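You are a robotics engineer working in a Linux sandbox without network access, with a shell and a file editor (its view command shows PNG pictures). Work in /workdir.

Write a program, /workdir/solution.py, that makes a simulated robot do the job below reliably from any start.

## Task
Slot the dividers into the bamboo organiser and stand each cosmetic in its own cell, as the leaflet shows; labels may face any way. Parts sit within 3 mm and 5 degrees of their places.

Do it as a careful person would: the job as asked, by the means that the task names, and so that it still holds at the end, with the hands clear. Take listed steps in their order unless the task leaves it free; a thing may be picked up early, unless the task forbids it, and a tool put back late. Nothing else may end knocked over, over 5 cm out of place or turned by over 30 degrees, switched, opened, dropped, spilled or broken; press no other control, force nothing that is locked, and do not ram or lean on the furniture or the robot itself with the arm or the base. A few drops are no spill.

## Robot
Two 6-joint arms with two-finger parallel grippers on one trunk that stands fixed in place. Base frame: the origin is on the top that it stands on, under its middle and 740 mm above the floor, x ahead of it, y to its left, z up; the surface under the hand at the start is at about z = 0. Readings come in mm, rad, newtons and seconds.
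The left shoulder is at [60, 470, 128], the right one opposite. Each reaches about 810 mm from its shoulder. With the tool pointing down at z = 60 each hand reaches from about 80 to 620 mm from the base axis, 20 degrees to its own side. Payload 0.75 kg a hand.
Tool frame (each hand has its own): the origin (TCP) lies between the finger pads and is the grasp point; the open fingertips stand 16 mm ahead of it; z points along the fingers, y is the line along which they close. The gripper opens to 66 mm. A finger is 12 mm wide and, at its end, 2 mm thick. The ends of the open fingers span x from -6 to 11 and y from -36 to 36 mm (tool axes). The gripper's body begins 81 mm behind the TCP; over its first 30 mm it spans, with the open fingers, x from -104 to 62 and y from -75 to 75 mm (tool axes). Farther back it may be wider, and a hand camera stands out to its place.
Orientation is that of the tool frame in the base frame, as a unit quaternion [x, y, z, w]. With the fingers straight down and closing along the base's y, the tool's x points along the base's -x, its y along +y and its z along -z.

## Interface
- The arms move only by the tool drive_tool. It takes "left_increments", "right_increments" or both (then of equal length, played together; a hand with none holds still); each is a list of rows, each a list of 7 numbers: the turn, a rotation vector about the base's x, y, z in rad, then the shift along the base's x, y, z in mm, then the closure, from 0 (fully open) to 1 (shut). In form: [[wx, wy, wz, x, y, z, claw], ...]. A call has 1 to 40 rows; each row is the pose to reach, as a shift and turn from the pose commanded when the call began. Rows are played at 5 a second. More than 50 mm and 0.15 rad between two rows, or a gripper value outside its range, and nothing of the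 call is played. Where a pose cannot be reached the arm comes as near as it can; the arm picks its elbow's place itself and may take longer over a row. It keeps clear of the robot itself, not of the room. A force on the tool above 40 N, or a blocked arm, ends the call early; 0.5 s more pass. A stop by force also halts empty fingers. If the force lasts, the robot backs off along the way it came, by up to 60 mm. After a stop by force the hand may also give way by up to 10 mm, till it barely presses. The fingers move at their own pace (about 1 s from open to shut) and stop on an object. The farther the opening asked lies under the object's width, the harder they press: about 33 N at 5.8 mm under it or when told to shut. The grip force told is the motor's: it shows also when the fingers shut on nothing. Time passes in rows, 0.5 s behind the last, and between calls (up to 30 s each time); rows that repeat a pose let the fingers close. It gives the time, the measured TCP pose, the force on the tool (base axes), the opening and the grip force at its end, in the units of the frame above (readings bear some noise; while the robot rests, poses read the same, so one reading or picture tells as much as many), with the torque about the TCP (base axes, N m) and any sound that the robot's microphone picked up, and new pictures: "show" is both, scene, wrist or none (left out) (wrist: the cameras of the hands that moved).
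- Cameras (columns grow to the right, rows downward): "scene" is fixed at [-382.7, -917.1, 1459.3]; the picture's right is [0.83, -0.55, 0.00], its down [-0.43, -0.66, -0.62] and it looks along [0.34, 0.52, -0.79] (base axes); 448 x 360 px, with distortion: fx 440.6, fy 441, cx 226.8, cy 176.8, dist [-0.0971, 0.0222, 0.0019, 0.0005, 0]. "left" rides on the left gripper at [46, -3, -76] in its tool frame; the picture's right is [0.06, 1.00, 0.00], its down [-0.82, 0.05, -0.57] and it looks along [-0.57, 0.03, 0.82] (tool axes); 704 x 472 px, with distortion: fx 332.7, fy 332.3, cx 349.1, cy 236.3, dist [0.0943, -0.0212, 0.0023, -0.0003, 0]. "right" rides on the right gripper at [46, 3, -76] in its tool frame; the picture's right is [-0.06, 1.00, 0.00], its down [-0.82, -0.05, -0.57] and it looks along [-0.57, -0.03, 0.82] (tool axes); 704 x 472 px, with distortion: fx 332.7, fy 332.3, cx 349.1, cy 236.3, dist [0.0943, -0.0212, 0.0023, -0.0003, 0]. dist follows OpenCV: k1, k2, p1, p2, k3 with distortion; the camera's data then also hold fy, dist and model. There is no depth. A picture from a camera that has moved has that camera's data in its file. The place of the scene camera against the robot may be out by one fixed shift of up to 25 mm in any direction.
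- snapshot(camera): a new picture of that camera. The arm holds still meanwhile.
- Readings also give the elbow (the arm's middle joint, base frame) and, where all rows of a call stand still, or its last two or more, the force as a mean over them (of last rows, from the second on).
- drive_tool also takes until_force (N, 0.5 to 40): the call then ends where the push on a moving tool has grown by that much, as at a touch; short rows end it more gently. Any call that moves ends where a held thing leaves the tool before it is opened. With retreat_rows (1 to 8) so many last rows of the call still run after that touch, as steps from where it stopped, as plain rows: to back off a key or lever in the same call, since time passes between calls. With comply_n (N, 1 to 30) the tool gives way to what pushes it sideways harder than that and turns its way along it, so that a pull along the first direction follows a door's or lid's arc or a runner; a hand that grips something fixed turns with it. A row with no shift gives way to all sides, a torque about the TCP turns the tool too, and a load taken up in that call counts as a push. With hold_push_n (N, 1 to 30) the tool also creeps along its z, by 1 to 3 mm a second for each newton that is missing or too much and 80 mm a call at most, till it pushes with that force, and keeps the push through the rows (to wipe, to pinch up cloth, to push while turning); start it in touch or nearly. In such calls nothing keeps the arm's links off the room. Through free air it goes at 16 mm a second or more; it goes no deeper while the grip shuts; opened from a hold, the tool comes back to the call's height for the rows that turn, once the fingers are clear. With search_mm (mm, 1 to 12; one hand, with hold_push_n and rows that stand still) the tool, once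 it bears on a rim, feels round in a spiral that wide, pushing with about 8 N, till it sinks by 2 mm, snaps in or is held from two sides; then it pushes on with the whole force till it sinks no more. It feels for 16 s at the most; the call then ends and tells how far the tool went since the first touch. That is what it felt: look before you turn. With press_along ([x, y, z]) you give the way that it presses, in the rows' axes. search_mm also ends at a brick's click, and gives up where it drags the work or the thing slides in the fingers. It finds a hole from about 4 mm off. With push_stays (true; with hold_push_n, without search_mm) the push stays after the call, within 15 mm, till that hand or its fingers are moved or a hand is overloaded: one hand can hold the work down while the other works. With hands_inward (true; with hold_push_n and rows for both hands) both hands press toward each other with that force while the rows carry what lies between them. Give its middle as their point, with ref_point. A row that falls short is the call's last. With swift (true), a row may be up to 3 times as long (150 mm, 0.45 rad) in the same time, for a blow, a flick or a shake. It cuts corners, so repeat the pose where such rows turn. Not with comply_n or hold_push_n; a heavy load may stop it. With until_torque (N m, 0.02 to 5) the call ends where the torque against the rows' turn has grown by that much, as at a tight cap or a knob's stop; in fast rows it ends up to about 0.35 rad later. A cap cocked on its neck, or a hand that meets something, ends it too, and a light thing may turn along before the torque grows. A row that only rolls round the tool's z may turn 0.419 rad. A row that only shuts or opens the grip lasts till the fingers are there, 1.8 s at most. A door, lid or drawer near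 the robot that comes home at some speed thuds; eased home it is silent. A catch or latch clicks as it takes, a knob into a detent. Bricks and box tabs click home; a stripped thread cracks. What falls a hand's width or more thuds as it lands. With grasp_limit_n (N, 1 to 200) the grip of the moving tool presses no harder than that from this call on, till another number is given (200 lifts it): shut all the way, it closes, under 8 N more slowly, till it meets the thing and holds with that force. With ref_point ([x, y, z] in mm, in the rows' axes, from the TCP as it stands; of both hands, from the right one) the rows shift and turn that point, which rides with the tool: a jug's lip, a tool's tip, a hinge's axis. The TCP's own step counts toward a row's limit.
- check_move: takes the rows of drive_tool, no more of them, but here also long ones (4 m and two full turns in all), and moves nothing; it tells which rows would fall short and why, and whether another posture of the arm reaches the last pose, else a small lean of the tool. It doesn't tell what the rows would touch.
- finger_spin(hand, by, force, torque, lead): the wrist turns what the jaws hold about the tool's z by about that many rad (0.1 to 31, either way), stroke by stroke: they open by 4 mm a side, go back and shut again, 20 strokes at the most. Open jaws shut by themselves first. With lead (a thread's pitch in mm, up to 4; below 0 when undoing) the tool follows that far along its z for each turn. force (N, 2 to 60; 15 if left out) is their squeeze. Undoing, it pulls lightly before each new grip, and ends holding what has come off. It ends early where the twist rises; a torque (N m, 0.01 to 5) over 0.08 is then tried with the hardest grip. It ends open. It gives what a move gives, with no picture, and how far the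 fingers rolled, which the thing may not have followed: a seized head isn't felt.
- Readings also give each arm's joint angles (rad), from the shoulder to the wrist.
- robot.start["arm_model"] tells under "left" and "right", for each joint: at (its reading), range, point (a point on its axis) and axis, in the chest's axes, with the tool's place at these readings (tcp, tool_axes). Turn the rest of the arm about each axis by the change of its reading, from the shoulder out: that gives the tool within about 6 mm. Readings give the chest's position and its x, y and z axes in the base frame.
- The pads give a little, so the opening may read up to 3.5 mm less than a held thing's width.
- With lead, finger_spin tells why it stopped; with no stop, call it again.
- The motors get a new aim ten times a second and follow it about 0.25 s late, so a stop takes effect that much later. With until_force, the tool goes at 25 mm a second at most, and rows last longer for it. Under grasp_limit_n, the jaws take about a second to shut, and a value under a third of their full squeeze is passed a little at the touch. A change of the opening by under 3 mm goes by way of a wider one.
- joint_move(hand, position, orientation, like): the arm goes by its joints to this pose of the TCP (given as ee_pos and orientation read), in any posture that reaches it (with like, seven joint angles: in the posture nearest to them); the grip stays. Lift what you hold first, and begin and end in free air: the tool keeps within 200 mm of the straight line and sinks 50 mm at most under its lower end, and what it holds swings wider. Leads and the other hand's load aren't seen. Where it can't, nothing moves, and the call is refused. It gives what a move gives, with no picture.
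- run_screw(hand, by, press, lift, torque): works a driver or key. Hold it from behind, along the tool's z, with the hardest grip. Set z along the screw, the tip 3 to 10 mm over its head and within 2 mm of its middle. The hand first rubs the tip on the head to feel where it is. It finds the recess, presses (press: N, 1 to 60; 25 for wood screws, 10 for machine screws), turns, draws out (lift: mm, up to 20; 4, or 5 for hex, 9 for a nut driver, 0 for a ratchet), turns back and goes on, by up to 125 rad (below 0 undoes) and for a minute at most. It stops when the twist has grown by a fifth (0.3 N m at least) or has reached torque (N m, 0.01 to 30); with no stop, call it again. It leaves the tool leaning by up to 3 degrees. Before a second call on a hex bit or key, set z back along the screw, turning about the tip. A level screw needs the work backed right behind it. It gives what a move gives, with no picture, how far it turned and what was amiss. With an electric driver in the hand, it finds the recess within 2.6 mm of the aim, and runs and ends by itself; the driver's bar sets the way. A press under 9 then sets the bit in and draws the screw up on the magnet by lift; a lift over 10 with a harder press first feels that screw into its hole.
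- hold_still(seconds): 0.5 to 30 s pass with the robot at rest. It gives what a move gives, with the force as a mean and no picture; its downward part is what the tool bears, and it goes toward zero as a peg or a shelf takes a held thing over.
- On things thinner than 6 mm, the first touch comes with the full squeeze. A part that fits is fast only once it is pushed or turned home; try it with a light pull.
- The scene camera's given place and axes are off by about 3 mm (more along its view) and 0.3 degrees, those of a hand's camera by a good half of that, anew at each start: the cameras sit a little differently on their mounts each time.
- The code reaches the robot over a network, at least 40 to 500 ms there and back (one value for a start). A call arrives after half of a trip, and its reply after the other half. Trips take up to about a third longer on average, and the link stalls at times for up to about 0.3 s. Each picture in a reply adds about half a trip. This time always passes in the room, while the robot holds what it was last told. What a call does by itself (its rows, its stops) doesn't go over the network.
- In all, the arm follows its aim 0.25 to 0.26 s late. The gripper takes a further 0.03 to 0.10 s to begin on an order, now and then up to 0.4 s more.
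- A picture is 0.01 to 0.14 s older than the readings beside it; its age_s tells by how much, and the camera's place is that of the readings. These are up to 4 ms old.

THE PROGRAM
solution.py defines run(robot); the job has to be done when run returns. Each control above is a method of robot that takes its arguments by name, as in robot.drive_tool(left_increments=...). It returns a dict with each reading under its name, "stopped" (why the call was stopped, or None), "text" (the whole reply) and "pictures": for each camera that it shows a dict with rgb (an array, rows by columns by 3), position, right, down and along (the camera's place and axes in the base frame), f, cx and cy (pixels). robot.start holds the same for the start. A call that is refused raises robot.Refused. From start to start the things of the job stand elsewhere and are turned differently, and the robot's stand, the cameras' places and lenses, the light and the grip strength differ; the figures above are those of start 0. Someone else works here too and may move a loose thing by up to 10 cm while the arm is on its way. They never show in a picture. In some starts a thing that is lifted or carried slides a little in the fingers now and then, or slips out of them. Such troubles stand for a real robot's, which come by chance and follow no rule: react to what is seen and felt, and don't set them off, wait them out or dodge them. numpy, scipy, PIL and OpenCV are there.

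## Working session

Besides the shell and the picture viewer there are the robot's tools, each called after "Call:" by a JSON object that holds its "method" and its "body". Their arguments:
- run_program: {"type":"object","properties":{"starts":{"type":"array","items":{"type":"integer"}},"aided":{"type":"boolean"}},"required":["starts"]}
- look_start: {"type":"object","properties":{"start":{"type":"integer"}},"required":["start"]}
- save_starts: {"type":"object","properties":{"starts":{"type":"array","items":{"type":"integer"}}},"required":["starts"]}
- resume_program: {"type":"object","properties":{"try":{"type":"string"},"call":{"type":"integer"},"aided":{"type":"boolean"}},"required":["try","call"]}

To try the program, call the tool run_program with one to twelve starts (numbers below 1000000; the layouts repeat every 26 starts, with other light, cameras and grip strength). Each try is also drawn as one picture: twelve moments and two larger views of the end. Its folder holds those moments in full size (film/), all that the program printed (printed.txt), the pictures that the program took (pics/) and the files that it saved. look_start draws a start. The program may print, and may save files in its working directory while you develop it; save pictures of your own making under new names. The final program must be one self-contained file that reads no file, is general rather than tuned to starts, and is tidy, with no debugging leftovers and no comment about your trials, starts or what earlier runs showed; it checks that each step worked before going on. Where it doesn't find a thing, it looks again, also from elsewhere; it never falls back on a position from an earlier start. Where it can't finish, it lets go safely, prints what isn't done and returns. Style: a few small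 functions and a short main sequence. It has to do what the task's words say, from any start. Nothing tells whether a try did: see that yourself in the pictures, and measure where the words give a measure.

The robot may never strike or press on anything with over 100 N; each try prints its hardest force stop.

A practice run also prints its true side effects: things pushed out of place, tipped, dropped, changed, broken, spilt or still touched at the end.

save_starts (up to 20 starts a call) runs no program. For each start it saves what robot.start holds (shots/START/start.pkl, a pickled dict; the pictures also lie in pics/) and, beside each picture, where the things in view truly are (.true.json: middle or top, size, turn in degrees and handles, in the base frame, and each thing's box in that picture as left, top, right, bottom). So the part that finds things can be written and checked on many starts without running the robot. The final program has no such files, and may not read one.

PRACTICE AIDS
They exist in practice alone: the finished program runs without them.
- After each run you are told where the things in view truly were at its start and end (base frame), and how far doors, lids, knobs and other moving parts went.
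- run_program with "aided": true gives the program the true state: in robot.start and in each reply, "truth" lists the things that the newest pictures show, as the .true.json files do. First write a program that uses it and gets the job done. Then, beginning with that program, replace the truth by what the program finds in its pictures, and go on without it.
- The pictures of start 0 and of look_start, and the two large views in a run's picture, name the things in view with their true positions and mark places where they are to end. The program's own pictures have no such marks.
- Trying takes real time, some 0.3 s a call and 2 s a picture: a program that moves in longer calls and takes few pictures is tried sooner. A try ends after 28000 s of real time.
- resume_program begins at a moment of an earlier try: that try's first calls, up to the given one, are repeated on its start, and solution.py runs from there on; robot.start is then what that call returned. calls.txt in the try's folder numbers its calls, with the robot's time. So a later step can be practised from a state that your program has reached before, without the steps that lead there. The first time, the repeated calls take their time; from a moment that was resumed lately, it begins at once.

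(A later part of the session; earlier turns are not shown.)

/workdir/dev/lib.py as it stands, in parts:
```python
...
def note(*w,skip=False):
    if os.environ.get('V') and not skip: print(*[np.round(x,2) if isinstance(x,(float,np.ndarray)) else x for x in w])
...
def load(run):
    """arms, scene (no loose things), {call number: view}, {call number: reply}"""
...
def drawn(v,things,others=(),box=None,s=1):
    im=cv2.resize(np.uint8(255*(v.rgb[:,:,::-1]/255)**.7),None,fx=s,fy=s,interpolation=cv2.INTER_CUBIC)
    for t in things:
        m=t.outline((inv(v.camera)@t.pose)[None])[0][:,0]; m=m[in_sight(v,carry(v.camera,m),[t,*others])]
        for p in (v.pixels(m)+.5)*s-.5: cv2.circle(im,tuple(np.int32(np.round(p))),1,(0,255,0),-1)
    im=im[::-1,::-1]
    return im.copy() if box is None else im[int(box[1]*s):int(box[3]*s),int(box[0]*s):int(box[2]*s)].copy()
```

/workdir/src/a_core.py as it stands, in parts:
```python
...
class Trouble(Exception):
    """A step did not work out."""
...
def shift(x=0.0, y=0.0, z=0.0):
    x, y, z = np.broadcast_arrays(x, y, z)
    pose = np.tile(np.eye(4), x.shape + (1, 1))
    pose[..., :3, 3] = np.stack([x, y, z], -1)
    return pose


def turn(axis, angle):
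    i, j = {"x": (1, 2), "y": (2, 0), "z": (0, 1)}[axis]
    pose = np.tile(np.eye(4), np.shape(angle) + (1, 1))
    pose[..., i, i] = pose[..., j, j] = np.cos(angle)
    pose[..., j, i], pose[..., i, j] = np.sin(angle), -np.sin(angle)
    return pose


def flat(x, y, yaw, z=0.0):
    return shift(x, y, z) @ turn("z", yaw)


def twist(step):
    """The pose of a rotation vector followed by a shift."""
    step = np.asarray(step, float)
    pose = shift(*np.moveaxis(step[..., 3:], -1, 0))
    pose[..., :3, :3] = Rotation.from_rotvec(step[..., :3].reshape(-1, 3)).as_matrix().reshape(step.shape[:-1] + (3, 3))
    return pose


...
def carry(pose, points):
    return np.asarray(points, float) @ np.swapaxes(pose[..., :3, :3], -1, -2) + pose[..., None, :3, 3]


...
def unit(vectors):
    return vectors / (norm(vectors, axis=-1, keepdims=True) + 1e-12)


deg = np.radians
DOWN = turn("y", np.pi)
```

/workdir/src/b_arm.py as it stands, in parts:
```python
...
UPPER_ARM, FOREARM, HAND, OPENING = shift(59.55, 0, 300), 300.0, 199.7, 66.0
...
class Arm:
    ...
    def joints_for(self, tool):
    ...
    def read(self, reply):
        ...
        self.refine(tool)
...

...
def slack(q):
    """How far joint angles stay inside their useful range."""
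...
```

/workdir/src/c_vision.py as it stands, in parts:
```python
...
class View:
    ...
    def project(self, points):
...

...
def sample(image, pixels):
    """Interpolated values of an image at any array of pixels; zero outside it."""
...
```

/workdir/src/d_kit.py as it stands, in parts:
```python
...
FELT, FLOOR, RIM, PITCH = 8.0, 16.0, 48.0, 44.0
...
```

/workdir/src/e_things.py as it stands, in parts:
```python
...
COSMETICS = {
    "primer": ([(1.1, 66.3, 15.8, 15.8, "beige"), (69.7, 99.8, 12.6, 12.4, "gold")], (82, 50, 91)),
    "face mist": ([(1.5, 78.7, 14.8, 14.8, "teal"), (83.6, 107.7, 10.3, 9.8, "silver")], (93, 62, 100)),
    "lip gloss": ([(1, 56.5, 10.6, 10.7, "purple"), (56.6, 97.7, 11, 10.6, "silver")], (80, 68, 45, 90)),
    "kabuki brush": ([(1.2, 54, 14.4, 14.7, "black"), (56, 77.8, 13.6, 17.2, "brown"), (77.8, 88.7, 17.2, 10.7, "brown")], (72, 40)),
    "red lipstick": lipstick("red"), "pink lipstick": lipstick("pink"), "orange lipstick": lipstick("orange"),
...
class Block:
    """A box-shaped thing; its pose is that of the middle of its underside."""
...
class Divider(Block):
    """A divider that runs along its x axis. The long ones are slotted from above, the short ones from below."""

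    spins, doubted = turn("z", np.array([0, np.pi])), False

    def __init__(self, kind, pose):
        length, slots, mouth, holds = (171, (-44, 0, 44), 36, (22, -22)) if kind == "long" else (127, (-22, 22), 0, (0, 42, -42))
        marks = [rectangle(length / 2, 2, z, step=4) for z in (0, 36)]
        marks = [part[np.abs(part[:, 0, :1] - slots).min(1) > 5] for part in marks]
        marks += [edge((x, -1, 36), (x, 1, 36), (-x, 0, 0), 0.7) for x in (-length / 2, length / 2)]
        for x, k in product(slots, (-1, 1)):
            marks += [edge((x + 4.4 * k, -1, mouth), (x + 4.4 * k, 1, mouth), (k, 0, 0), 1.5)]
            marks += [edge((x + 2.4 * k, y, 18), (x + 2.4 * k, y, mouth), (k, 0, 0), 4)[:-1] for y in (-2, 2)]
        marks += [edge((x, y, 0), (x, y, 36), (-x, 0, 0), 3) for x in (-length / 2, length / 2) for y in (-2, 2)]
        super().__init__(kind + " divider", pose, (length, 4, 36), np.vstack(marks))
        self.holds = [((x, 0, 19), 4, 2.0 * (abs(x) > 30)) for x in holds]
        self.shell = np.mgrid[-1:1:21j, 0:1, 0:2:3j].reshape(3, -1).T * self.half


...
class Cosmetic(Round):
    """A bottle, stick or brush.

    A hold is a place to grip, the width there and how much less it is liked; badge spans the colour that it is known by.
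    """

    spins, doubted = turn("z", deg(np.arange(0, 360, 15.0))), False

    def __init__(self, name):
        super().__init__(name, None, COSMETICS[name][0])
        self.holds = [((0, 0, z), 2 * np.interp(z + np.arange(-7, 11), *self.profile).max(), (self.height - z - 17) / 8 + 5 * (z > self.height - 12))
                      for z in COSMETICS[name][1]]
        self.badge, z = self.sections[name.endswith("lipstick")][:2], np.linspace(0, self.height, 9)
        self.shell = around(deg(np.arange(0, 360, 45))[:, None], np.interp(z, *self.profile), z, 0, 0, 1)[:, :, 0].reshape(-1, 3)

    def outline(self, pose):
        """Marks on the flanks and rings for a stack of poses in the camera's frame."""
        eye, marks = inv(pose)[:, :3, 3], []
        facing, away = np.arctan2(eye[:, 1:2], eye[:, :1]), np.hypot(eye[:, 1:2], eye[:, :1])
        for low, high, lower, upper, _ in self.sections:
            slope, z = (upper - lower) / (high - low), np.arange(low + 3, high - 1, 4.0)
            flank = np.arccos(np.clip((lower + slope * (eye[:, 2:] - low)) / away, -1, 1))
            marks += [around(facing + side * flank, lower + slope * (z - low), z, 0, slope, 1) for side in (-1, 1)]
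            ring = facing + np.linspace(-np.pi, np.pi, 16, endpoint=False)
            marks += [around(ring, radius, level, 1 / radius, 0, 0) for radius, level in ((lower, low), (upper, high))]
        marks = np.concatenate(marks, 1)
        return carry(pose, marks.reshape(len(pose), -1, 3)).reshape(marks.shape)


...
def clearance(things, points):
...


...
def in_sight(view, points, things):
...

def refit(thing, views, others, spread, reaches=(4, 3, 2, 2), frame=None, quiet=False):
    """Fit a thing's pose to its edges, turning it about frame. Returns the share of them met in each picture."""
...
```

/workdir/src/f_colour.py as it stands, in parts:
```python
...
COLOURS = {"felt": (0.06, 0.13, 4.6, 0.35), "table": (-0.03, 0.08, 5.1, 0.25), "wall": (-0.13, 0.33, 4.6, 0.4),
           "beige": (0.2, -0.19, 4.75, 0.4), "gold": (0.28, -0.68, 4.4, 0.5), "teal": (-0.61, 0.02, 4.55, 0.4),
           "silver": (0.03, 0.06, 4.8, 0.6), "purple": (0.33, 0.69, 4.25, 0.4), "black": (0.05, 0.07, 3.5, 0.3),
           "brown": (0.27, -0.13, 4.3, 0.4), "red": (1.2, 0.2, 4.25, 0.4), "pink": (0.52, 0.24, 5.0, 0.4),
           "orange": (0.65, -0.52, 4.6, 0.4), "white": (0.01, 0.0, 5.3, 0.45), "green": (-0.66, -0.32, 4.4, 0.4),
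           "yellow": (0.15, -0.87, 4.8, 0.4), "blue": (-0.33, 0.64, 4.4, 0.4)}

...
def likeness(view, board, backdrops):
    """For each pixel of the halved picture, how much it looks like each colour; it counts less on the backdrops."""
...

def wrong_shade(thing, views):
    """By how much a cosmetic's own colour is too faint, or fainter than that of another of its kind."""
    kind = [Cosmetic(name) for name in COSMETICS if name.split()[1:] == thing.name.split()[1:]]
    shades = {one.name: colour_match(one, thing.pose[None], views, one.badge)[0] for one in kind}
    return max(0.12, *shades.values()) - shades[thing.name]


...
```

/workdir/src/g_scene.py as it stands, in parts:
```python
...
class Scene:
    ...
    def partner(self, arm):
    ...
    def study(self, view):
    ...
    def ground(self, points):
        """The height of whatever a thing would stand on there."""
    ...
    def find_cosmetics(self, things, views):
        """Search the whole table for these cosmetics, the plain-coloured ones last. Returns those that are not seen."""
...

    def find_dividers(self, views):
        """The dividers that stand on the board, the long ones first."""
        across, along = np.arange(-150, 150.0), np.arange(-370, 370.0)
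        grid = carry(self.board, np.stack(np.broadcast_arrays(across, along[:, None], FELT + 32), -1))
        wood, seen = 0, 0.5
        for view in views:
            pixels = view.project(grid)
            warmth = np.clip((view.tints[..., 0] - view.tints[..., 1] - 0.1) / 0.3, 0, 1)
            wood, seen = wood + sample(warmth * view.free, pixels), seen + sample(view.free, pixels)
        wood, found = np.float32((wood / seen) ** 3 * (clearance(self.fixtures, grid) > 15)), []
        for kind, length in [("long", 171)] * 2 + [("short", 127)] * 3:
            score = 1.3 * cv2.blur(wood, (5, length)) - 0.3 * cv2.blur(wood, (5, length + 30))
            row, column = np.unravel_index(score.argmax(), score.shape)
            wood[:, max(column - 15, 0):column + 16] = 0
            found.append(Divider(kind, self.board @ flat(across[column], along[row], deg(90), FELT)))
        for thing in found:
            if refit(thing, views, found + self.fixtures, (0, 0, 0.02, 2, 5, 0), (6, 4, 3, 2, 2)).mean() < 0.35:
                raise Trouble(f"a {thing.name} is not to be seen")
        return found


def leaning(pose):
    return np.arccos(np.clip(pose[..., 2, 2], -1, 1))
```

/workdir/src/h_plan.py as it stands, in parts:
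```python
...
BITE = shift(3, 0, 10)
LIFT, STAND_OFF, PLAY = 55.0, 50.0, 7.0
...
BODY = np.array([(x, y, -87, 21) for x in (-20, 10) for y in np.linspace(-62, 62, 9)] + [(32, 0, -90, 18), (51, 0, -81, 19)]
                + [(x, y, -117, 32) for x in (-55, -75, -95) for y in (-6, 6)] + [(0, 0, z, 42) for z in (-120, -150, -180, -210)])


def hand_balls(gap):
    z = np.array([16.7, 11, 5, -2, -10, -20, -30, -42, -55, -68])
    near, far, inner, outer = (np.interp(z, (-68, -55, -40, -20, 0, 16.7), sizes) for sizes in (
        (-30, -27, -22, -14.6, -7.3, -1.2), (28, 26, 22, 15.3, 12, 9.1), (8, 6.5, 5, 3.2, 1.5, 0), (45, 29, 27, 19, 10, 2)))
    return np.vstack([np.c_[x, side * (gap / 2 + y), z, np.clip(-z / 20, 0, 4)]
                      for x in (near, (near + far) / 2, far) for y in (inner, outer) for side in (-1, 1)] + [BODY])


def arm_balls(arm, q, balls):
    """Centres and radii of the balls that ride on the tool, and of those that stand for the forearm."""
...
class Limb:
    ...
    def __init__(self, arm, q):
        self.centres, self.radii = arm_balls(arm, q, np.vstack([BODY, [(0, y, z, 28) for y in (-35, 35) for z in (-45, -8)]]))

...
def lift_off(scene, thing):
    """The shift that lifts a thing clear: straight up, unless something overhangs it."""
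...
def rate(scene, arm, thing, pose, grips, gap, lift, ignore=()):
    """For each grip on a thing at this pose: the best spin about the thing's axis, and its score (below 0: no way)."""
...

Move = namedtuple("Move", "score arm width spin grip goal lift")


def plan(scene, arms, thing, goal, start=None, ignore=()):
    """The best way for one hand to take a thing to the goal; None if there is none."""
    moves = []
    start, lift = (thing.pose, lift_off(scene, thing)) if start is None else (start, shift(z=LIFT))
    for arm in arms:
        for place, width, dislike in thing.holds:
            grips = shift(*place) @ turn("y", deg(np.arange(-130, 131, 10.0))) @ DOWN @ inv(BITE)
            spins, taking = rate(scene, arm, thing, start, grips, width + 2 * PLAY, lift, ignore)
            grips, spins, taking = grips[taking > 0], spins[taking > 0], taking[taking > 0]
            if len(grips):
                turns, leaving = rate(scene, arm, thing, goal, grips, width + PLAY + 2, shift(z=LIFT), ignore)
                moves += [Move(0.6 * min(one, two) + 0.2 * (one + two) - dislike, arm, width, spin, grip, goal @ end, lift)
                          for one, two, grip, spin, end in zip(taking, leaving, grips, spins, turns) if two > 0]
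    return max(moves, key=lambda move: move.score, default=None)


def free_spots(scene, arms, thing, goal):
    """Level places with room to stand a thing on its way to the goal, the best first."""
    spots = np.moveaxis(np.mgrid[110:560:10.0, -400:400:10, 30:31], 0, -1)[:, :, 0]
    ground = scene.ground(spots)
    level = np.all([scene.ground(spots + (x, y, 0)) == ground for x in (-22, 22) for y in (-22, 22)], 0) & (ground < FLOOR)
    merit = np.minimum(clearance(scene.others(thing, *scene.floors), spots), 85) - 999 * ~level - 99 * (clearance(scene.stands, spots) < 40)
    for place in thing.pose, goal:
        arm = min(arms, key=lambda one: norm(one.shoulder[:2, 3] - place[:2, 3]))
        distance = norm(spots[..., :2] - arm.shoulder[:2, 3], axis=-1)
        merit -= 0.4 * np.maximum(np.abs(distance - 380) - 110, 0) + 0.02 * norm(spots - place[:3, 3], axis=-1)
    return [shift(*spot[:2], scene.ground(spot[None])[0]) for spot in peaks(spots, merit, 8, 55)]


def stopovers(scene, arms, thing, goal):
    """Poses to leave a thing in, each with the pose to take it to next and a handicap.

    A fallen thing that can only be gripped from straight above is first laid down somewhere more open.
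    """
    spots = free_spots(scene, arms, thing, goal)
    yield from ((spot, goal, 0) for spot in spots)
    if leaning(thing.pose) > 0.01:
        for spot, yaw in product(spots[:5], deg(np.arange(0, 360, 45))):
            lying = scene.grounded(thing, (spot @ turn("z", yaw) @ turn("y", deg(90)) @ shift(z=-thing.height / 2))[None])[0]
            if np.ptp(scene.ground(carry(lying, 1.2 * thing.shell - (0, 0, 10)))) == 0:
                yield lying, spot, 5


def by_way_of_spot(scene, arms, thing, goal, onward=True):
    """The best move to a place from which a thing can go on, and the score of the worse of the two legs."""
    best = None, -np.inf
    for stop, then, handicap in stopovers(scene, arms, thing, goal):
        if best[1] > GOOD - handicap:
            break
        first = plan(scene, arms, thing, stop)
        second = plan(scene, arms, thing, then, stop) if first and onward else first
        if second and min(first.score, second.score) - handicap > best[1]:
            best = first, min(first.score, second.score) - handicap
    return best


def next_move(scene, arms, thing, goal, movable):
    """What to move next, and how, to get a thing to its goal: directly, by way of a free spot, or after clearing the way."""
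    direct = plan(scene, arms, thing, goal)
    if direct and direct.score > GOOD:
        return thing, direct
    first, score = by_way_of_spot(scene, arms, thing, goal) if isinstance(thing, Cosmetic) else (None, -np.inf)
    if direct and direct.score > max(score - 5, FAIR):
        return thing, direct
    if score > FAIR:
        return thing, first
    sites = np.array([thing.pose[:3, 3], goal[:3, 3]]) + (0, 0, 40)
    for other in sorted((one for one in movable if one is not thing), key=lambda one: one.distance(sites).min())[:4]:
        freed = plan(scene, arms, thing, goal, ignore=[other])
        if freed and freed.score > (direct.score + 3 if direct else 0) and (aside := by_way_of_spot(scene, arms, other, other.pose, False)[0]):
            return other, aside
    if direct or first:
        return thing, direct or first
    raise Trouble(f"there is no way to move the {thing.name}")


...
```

View /workdir/v/p.png

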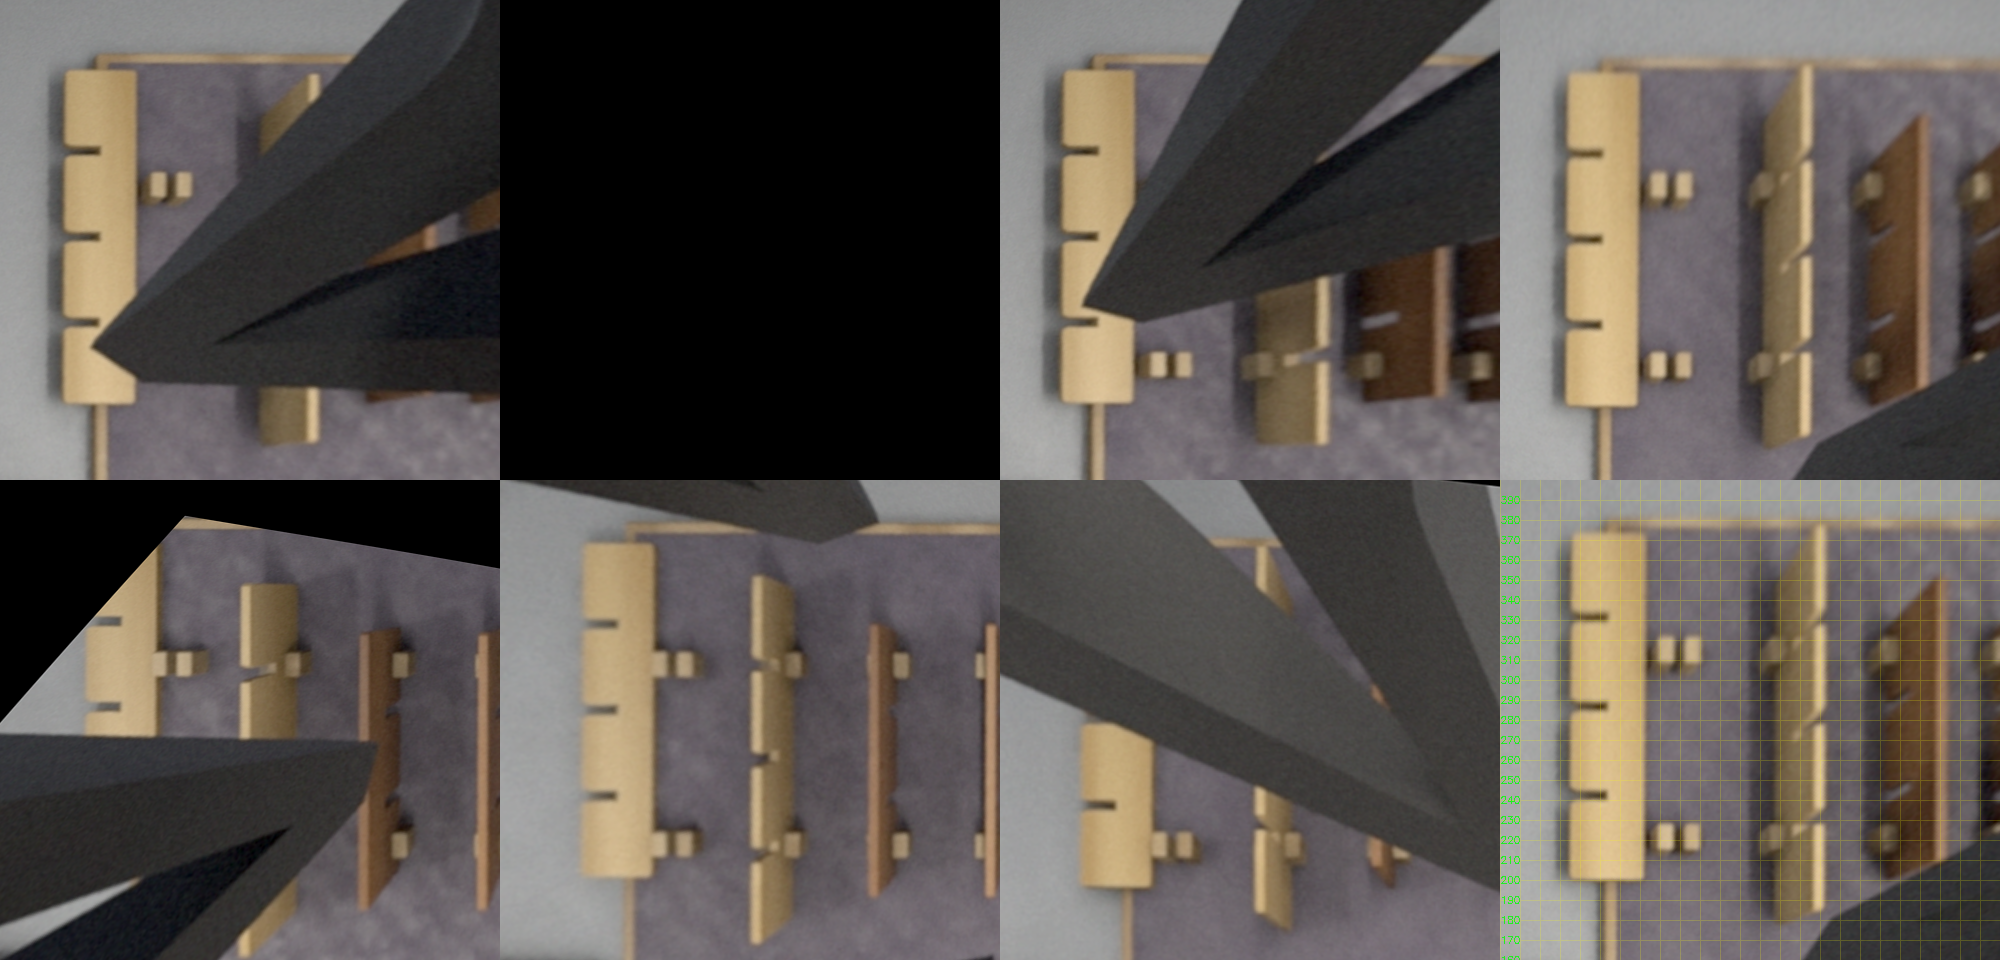

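```bash
cd /workdir/dev && export OMP_NUM_THREADS=1 OPENBLAS_NUM_THREADS=1 && cat > q15.py <<'E'
from lib import *
for run in '016_start15','018_start26','018_start30','018_start32','018_start36','018_start47':
    arms,S,V,R=load(run); views=[S.study(v) for v in list(V.values())[:16]]
    D=S.find_dividers(views); out={}
    for t in D:
        for v in views:
            for nm,P in ('face',[(x,y,z) for x in (-56,-10,10,56) for z in (16,24,30) for y in (-2,2)]),('top',[(x,0,36) for x in (-56,-10,10,56)]):
                P=carry(t.pose,P); P=P[in_sight(v,P,D)]
                if len(P): out.setdefault((t.name,nm),[]).append(sample(v.tints,v.project(P)))
    print(run,*[(k,np.percentile(np.vstack(x),[15,50,85],axis=0).T.round(2).tolist()) for k,x in out.items()],sep='\n   ')
E
python q15.py | sed 's/\([0-9]\.[0-9][0-9]\)[0-9]*/\1/g'
```

```text
016_start15
   (('long divider', 'face'), [[0.16, 0.2, 0.22], [-0.38, -0.34, -0.29], [4.53, 4.65, 4.73]])
   (('long divider', 'top'), [[0.14, 0.15, 0.18], [-0.31, -0.27, -0.24], [5.13, 5.29, 5.37]])
   (('short divider', 'face'), [[0.25, 0.32, 0.38], [-0.37, -0.23, -0.1], [3.9, 4.27, 4.59]])
   (('short divider', 'top'), [[0.25, 0.27, 0.31], [-0.25, -0.2, -0.16], [4.83, 4.94, 5.03]])
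018_start26
   (('long divider', 'face'), [[0.17, 0.21, 0.23], [-0.39, -0.35, -0.29], [4.48, 4.61, 4.78]])
   (('long divider', 'top'), [[0.14, 0.16, 0.18], [-0.34, -0.28, -0.25], [5.22, 5.28, 5.4]])
   (('short divider', 'face'), [[0.3, 0.37, 0.4], [-0.37, -0.3, -0.17], [3.86, 4.05, 4.22]])
   (('short divider', 'top'), [[0.26, 0.29, 0.31], [-0.27, -0.22, -0.19], [4.81, 4.92, 5.09]])
018_start30
   (('long divider', 'face'), [[0.18, 0.2, 0.25], [-0.39, -0.35, -0.27], [4.32, 4.47, 4.74]])
   (('long divider', 'top'), [[0.14, 0.16, 0.18], [-0.34, -0.28, -0.24], [5.13, 5.24, 5.36]])
   (('short divider', 'face'), [[0.29, 0.37, 0.41], [-0.37, -0.3, -0.16], [3.81, 3.97, 4.2]])
   (('short divider', 'top'), [[0.26, 0.29, 0.31], [-0.27, -0.22, -0.19], [4.77, 4.88, 5.03]])
018_start32
   (('long divider', 'face'), [[0.19, 0.21, 0.25], [-0.39, -0.35, -0.3], [4.45, 4.54, 4.75]])
   (('long divider', 'top'), [[0.13, 0.15, 0.18], [-0.36, -0.27, -0.24], [5.19, 5.31, 5.43]])
   (('short divider', 'face'), [[0.29, 0.37, 0.41], [-0.38, -0.3, -0.15], [3.91, 4.07, 4.37]])
   (('short divider', 'top'), [[0.26, 0.29, 0.31], [-0.29, -0.24, -0.2], [4.83, 4.95, 5.07]])
018_start36
   (('long divider', 'face'), [[0.17, 0.2, 0.22], [-0.37, -0.33, -0.28], [4.54, 4.63, 4.74]])
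   (('long divider', 'top'), [[0.14, 0.15, 0.18], [-0.34, -0.26, -0.23], [5.18, 5.31, 5.4]])
   (('short divider', 'face'), [[0.26, 0.35, 0.39], [-0.38, -0.27, -0.1], [3.99, 4.16, 4.47]])
   (('short divider', 'top'), [[0.27, 0.29, 0.31], [-0.29, -0.24, -0.2], [4.85, 4.95, 5.06]])
018_start47
   (('long divider', 'face'), [[0.16, 0.2, 0.22], [-0.37, -0.34, -0.28], [4.47, 4.59, 4.76]])
   (('long divider', 'top'), [[0.14, 0.15, 0.18], [-0.35, -0.27, -0.24], [5.18, 5.3, 5.41]])
   (('short divider', 'face'), [[0.27, 0.35, 0.39], [-0.37, -0.28, -0.12], [3.96, 4.14, 4.41]])
   (('short divider', 'top'), [[0.26, 0.29, 0.31], [-0.28, -0.23, -0.19], [4.83, 4.94, 5.08]])
```

```bash
cd /workdir && cp -r src dev/src_before_relay && export OMP_NUM_THREADS=1 OPENBLAS_NUM_THREADS=1 && cat > dev/sub.py <<'E'
def sub(f,a,b):
    f='/workdir/src/'+f; s=open(f).read(); assert s.count(a)==1,(f,a,s.count(a)); open(f,'w').write(s.replace(a,b))
def between(f,a,b,new):
    f='/workdir/src/'+f; s=open(f).read(); assert s.count(a)==1,(f,a,s.count(a)); i=s.index(a); j=s.index(b,i) if b else len(s); open(f,'w').write(s[:i]+new+s[j:])
E
cd dev && python - <<'E'
from sub import *
# things
sub('e_things.py','''    spins, doubted = turn("z", np.array([0, np.pi])), False
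''','''    spins, doubted, tries = turn("z", np.array([0, np.pi])), False, 0
''')
sub('e_things.py','''deg(np.arange(0, 360, 15.0))), False
''','''deg(np.arange(0, 360, 15.0))), False, 0
''')
sub('e_things.py','''    spins, doubted = turn("z", deg(''','''    spins, doubted, tries = turn("z", deg(''')
sub('e_things.py','''        self.holds = [((x, 0, 19), 4, 2.0 * (abs(x) > 30)) for x in holds]
''','''        self.colour, self.holds = "bamboo" if kind == "long" else "walnut", [(shift(x, 0, 19), 4, 2.0 * (abs(x) > 30)) for x in holds]
        self.holds += [(shift(x, 0, 18) @ turn("x", deg(side)) @ shift(z=9), 36, 0) for x in holds + (65, -65) * (kind == "long") for side in (-90, 90)]
''')
sub('e_things.py','''[((0, 0, z), 2 * np.interp''','''[(shift(z=z), 2 * np.interp''')
sub('f_colour.py','''"blue": (-0.33, 0.64, 4.4, 0.4)}''','''"blue": (-0.33, 0.64, 4.4, 0.4),
           "bamboo": (0.17, -0.31, 5.0, 0.4), "walnut": (0.31, -0.24, 4.6, 0.4)}''')
sub('f_colour.py','''def wrong_shade(''','''def wood_match(thing, poses, views):
    """How well each pose of a divider explains the pictures: its colour on its face and not beyond the edges."""
    grid = np.mgrid[-1:1:9j, 0:1, -1:1:3j].reshape(3, -1).T
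    points = np.vstack([grid * (thing.half - 4), grid[np.abs(grid).max(1) == 1] * (thing.half + 5)]) + (0, 0, thing.half[2])
    weights, total, count = np.where(np.arange(len(points)) < len(grid), 1, -0.8), np.zeros(len(poses)), 15
    for view in views:
        local = inv(view.camera) @ poses
        pixels = view.pixels(carry(local, points))
        seen = sample(view.free, pixels) * np.abs((unit(local[:, :3, 3]) * local[:, :3, 1]).sum(1, keepdims=True))
        like = sample(view.likeness[..., list(COLOURS).index(thing.colour)], pixels / 2) / 255
        total, count = total + (like * seen) @ weights, count + seen[:, :len(grid)].sum(1)
    return total / count


def wrong_shade(''')
sub('g_scene.py','''    def find_dividers(self, views):''','''    def find_fallen_divider(self, thing, views):
        """Search for a divider, lying in any way, around where it was last known. Returns how sure it is."""
        chance, middle, others = np.random.default_rng(0), shift(z=thing.half[2]), self.others(thing, *self.floors)
        x, y = chance.normal(thing.pose[:2, 3], 110, (30000, 2)).T
        z, yaw, roll = chance.uniform((0, 0, 0), (55, np.pi, np.pi), (30000, 3)).T
        poses = flat(x, y, yaw, z) @ turn("x", roll) @ inv(middle)
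        for size in 0.7 ** np.arange(9):
            scores = wood_match(thing, poses, views)
            poses, scores = poses[np.argsort(-scores)[:1000]], np.sort(scores)[::-1][:1000]
            points = carry(poses, thing.shell)
            overlap = np.clip(5 - clearance(others, points), 0, 5).mean(1) + np.maximum(self.ground(points) - points[..., 2], 0).mean(1)
            best = poses[np.argsort(0.15 * overlap - scores)[:30]]
            shakes = chance.normal(size=(30, 50, 6)) * [0.4, 0.15, 0.15, 20, 10, 10] * size * (np.arange(50) > 0)[:, None]
            poses = (best[:, None] @ middle @ twist(shakes) @ inv(middle)).reshape(-1, 4, 4)
        found = []
        for thing.pose in best[0] @ middle @ turn("x", np.array([0, np.pi])) @ inv(middle):
            found.append((refit(thing, views, self.others(thing), (0.1, 0.05, 0.05, 3, 3, 3), (7, 5, 3, 2, 2)).mean(), thing.pose))
        sureness, thing.pose = max(found, key=lambda one: one[0])
        note("fallen", thing.name, np.array([one[0] for one in found]), wood_match(thing, thing.pose[None], views), (thing.pose @ middle)[:3].T.ravel())
        return sureness

    def find_dividers(self, views):''')
sub('g_scene.py','''                raise Trouble(f"a {thing.name} is not to be seen")
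        return found
''','''                raise Trouble(f"a {thing.name} is not to be seen")
        self.fixtures += [Block("stand", thing.pose @ shift(x), (14, 21, 12)) for thing in found for x in (-45, 45)]
        self.loose += found
        return found
''')
# planning
sub('h_plan.py''','''

def hand_balls(gap):''','''HULL = np.vstack([BODY, [(0, y, z, 28) for y in (-35, 35) for z in (-45, -8)]])


def hand_balls(gap):''') if False else None
sub('h_plan.py','''for z in (-120, -150, -180, -210)])
''','''for z in (-120, -150, -180, -210)])
HULL = np.vstack([BODY, [(0, y, z, 28) for y in (-35, 35) for z in (-45, -8)]])
''')
sub('h_plan.py','''arm_balls(arm, q, np.vstack([BODY, [(0, y, z, 28) for y in (-35, 35) for z in (-45, -8)]]))''','''arm_balls(arm, q, HULL)''')
between('h_plan.py','Move = namedtuple(','def free_spots','''# One hand's part in moving a thing; before is the move of the other hand from which it takes the thing over.
Move = namedtuple("Move", "score arm width spin grip goal lift before", defaults=[None] * 3)


def grips_at(place, tilts):
    return place @ turn("y", deg(tilts)) @ DOWN @ inv(BITE)


def both(one, two):
    """The score of two steps that both have to work."""
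    return np.where(np.minimum(one, two) > 0, 0.6 * np.minimum(one, two) + 0.2 * (one + two), -1)


def plan(scene, thing, goal, start=None, ignore=()):
    """The best way to take a thing to the goal; None if there is none."""
    moves = []
    start, lift = (thing.pose, lift_off(scene, thing)) if start is None else (start, shift(z=LIFT))
    for arm, (place, width, dislike) in product(scene.arms, thing.holds):
        grips = grips_at(place, np.arange(-130, 131, 10))
        spins, taking = rate(scene, arm, thing, start, grips, width + 2 * PLAY, lift, ignore)
        grips, spins, taking = grips[taking > 0], spins[taking > 0], taking[taking > 0]
        if len(grips):
            turns, leaving = rate(scene, arm, thing, goal, grips, width + PLAY + 2, shift(z=LIFT), ignore)
            moves += [Move(score - dislike, arm, width, spin, grip, goal @ end, lift)
                      for score, grip, spin, end in zip(both(taking, leaving), grips, spins, turns) if score > 0]
    if not moves and isinstance(thing, Divider):
        moves = relays(scene, thing, goal, ignore)
    return max(moves, key=lambda move: move.score, default=None)


def meetings(arms, grips):
    """For each grip of the left hand with each of the right: how well both can hold a thing in mid-air, and its best pose."""
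    x, yaw, roll = np.mgrid[260:341:80, 0:360:30, -90:91:15].reshape(3, -1)
    poses, ease = flat(x, 0, deg(yaw), 200) @ turn("x", deg(roll)), []
    for arm in arms:
        tools = poses @ grips[:, None]
        own_side = -arm.sign * (tools @ shift(z=-HAND))[..., 1, 3]
        ease.append(np.min([120 * slack(arm.joints_for(tools)), own_side / 3, 75 - np.degrees(leaning(tools @ DOWN))], 0))
    centres, radii, ease = carry(grips, HULL[:, :3]), HULL[:, 3], both(ease[0][:, None] - 5, ease[1] - 5)
    apart = np.array([(norm(one[:, None] - centres[:, None], axis=-1) - radii[:, None] - radii).min((1, 2)) for one in centres])
    return both(ease.max(-1), np.minimum(2 * apart - 10, 40)), poses[ease.argmax(-1)]


def relays(scene, thing, goal, ignore):
    """Moves that end with a divider at its goal after the hands have passed it between them once or twice."""
    holds = [((thing.spins[:, None] @ grips_at(place, np.arange(-45, 46, 15))).reshape(-1, 4, 4), width) for place, width, _ in thing.holds]
    grips, widths = np.concatenate([part for part, _ in holds]), [width for part, width in holds for _ in part]
    table, lift, ends = meetings(scene.arms, grips), shift(z=LIFT), []

    def rated(arm, pose, play):
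        return zip(*map(np.concatenate, zip(*(rate(scene, arm, thing, pose, part, width + play, lift, ignore) for part, width in holds))))

    for arm in scene.arms:
        moves = [Move(score, arm, widths[k], spin, grips[k], lift=lift) for k, (spin, score) in enumerate(rated(arm, thing.pose, 2 * PLAY))]
        for _ in range(2):
            merit, places = (part if arm is scene.arms[0] else part.swapaxes(0, 1) for part in table)
            merit, arm = both(np.array([[move.score] for move in moves]), merit) - 4, scene.partner(arm)
            moves = [Move(merit[i, k], arm, widths[k], np.eye(4), grips[k], before=moves[i]._replace(goal=places[i, k]))
                     for k, i in enumerate(merit.argmax(0))]
            ends += [move._replace(score=both(move.score, score), goal=goal @ spin) for move, (spin, score) in zip(moves, rated(arm, goal, PLAY + 2))]
    return [move for move in ends if move.score > 0]


''')
s=open('/workdir/src/h_plan.py').read()
for a in 'plan','free_spots','stopovers','by_way_of_spot','next_move': s=s.replace(a+'(scene, arms, ',a+'(scene, ')
s=s.replace('arm = min(arms, key','arm = min(scene.arms, key').replace(' - 99 * (clearance(scene.stands, spots) < 40)','')
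open('/workdir/src/h_plan.py','w').write(s)
E
cat > q16.py <<'E'
from lib import *
import time
arms,S,V,R=load('016_start15'); ks=list(V)
first=[S.study(V[k]) for k in ks[:16]]; D=S.find_dividers(first); C=[Cosmetic(n) for n in COSMETICS]; print(S.find_cosmetics(C,first))
views=[S.study(V[k]) for k in ks[-16:]]; t0=time.time()
print(S.find_fallen_divider(D[0],views),time.time()-t0); print(D[0].pose)
cv2.imwrite('/workdir/v/p.png',np.hstack([drawn(views[k],[D[0]],S.others(D[0])) for k in (3,5)]))
for goal in S.tray@flat(22,0,deg(90),FLOOR),S.tray@flat(-22,0,deg(90),FLOOR):
    t0=time.time(); m=plan(S,D[0],goal); print(time.time()-t0)
    while m: print(m.score,m.arm.side,m.width,(m.grip@BITE)[:3,3],m.grip[:3,2],m.goal[:3,3],(m.goal@m.grip)[:3,2],m.arm.joints_for(m.goal@m.grip)); m=m.before
E
V=1 python q16.py | tail -12
```

```text
fallen long divider [0.54 0.6 ] [0.76] [  0.01   1.    -0.     0.01  -0.    -1.    -1.     0.01  -0.01 223.04 289.83  10.04]
0.5976041803305743 3.770773410797119
[[  0.01   0.01  -1.   241.04]
 [  1.    -0.     0.01 289.71]
 [ -0.    -1.    -0.01  10.28]
 [  0.     0.     0.     1.  ]]
1.9020817279815674
29.717076956212154 right 4 [22.  0. 19.] [ 0.  0. -1.] [368.53  17.4   16.  ] [-0. -0. -1.] [ 1.01  0.83  0.9  -0.06  1.41  2.54]
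40.669300575521426 left 36 [-65.   9.  18.] [ 0. -1. -0.] [260.   0. 200.] [ 0.   -0.71 -0.71] [1.17 0.01 1.76 0.47 0.69 0.94]
1.9813334941864014
29.717076956212154 right 4 [22.  0. 19.] [ 0.  0. -1.] [324.53  17.56  16.  ] [-0. -0. -1.] [ 1.08  0.73  1.09 -0.06  1.33  2.61]
40.669300575521426 left 36 [-65.   9.  18.] [ 0. -1. -0.] [260.   0. 200.] [ 0.   -0.71 -0.71] [1.17 0.01 1.76 0.47 0.69 0.94]
```

View /workdir/v/p.png

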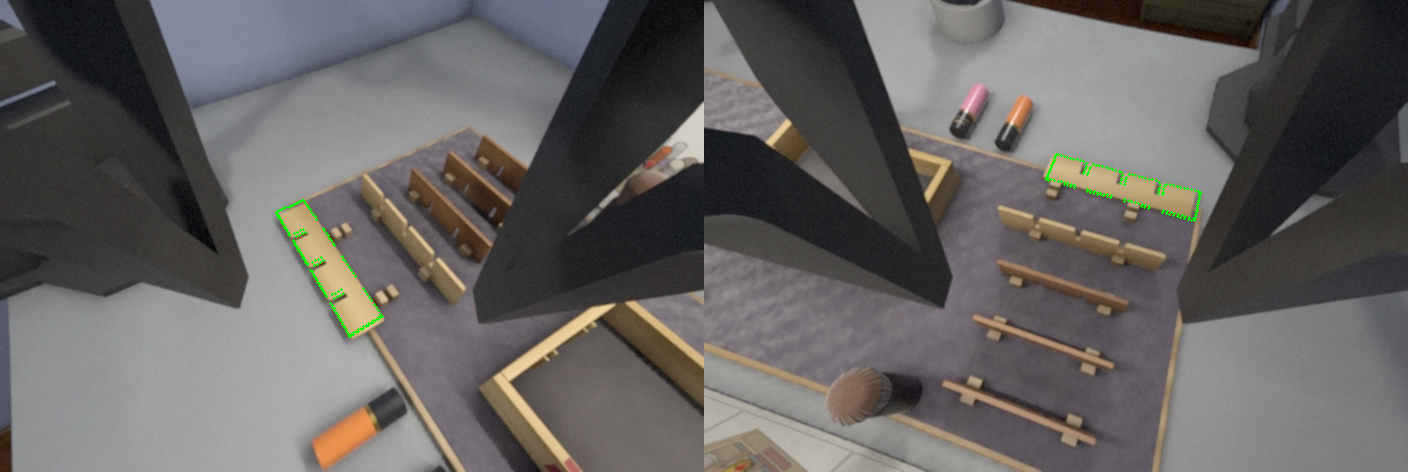

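```bash
cd /workdir/dev && export OMP_NUM_THREADS=1 OPENBLAS_NUM_THREADS=1 && python - <<'E'
from sub import *
sub('g_scene.py','''        for thing.pose in best[0] @ middle @ turn("x", np.array([0, np.pi])) @ inv(middle):
            found.append((refit(thing, views, self.others(thing), (0.1, 0.05, 0.05, 3, 3, 3), (7, 5, 3, 2, 2)).mean(), thing.pose))
''','''        for along, flip in product((-6, 0, 6), (0, np.pi)):
            hub = best[0] @ middle @ shift(along) @ turn("x", flip)
            thing.pose = hub @ inv(middle)
            found.append((refit(thing, views, self.others(thing), (0.1, 0.04, 0.04, 4, 3, 3), (7, 5, 3, 2, 2), hub).mean(), thing.pose))
''')
E
V=1 python q16.py | grep -A5 fallen; cat > q17.py <<'E'
from lib import *
im=cv2.imread('/workdir/v/p.png'); cv2.imwrite('/workdir/v/p.png',np.hstack([cv2.resize(im[180:350,260:430],None,fx=4,fy=4,interpolation=cv2.INTER_CUBIC),cv2.resize(im[110:280,1035:1205],None,fx=4,fy=4,interpolation=cv2.INTER_CUBIC)]))
E
python q17.py
```

```text
fallen long divider [0.72 0.82 0.55 0.6  0.47 0.49] [0.76] [  0.01   1.    -0.     0.01  -0.    -1.    -1.     0.01  -0.01 223.   285.11   9.98]
0.8159805428269081 5.1386871337890625
[[  0.01   0.01  -1.   241.  ]
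 [  1.    -0.     0.01 284.99]
 [ -0.    -1.    -0.01  10.25]
 [  0.     0.     0.     1.  ]]
```

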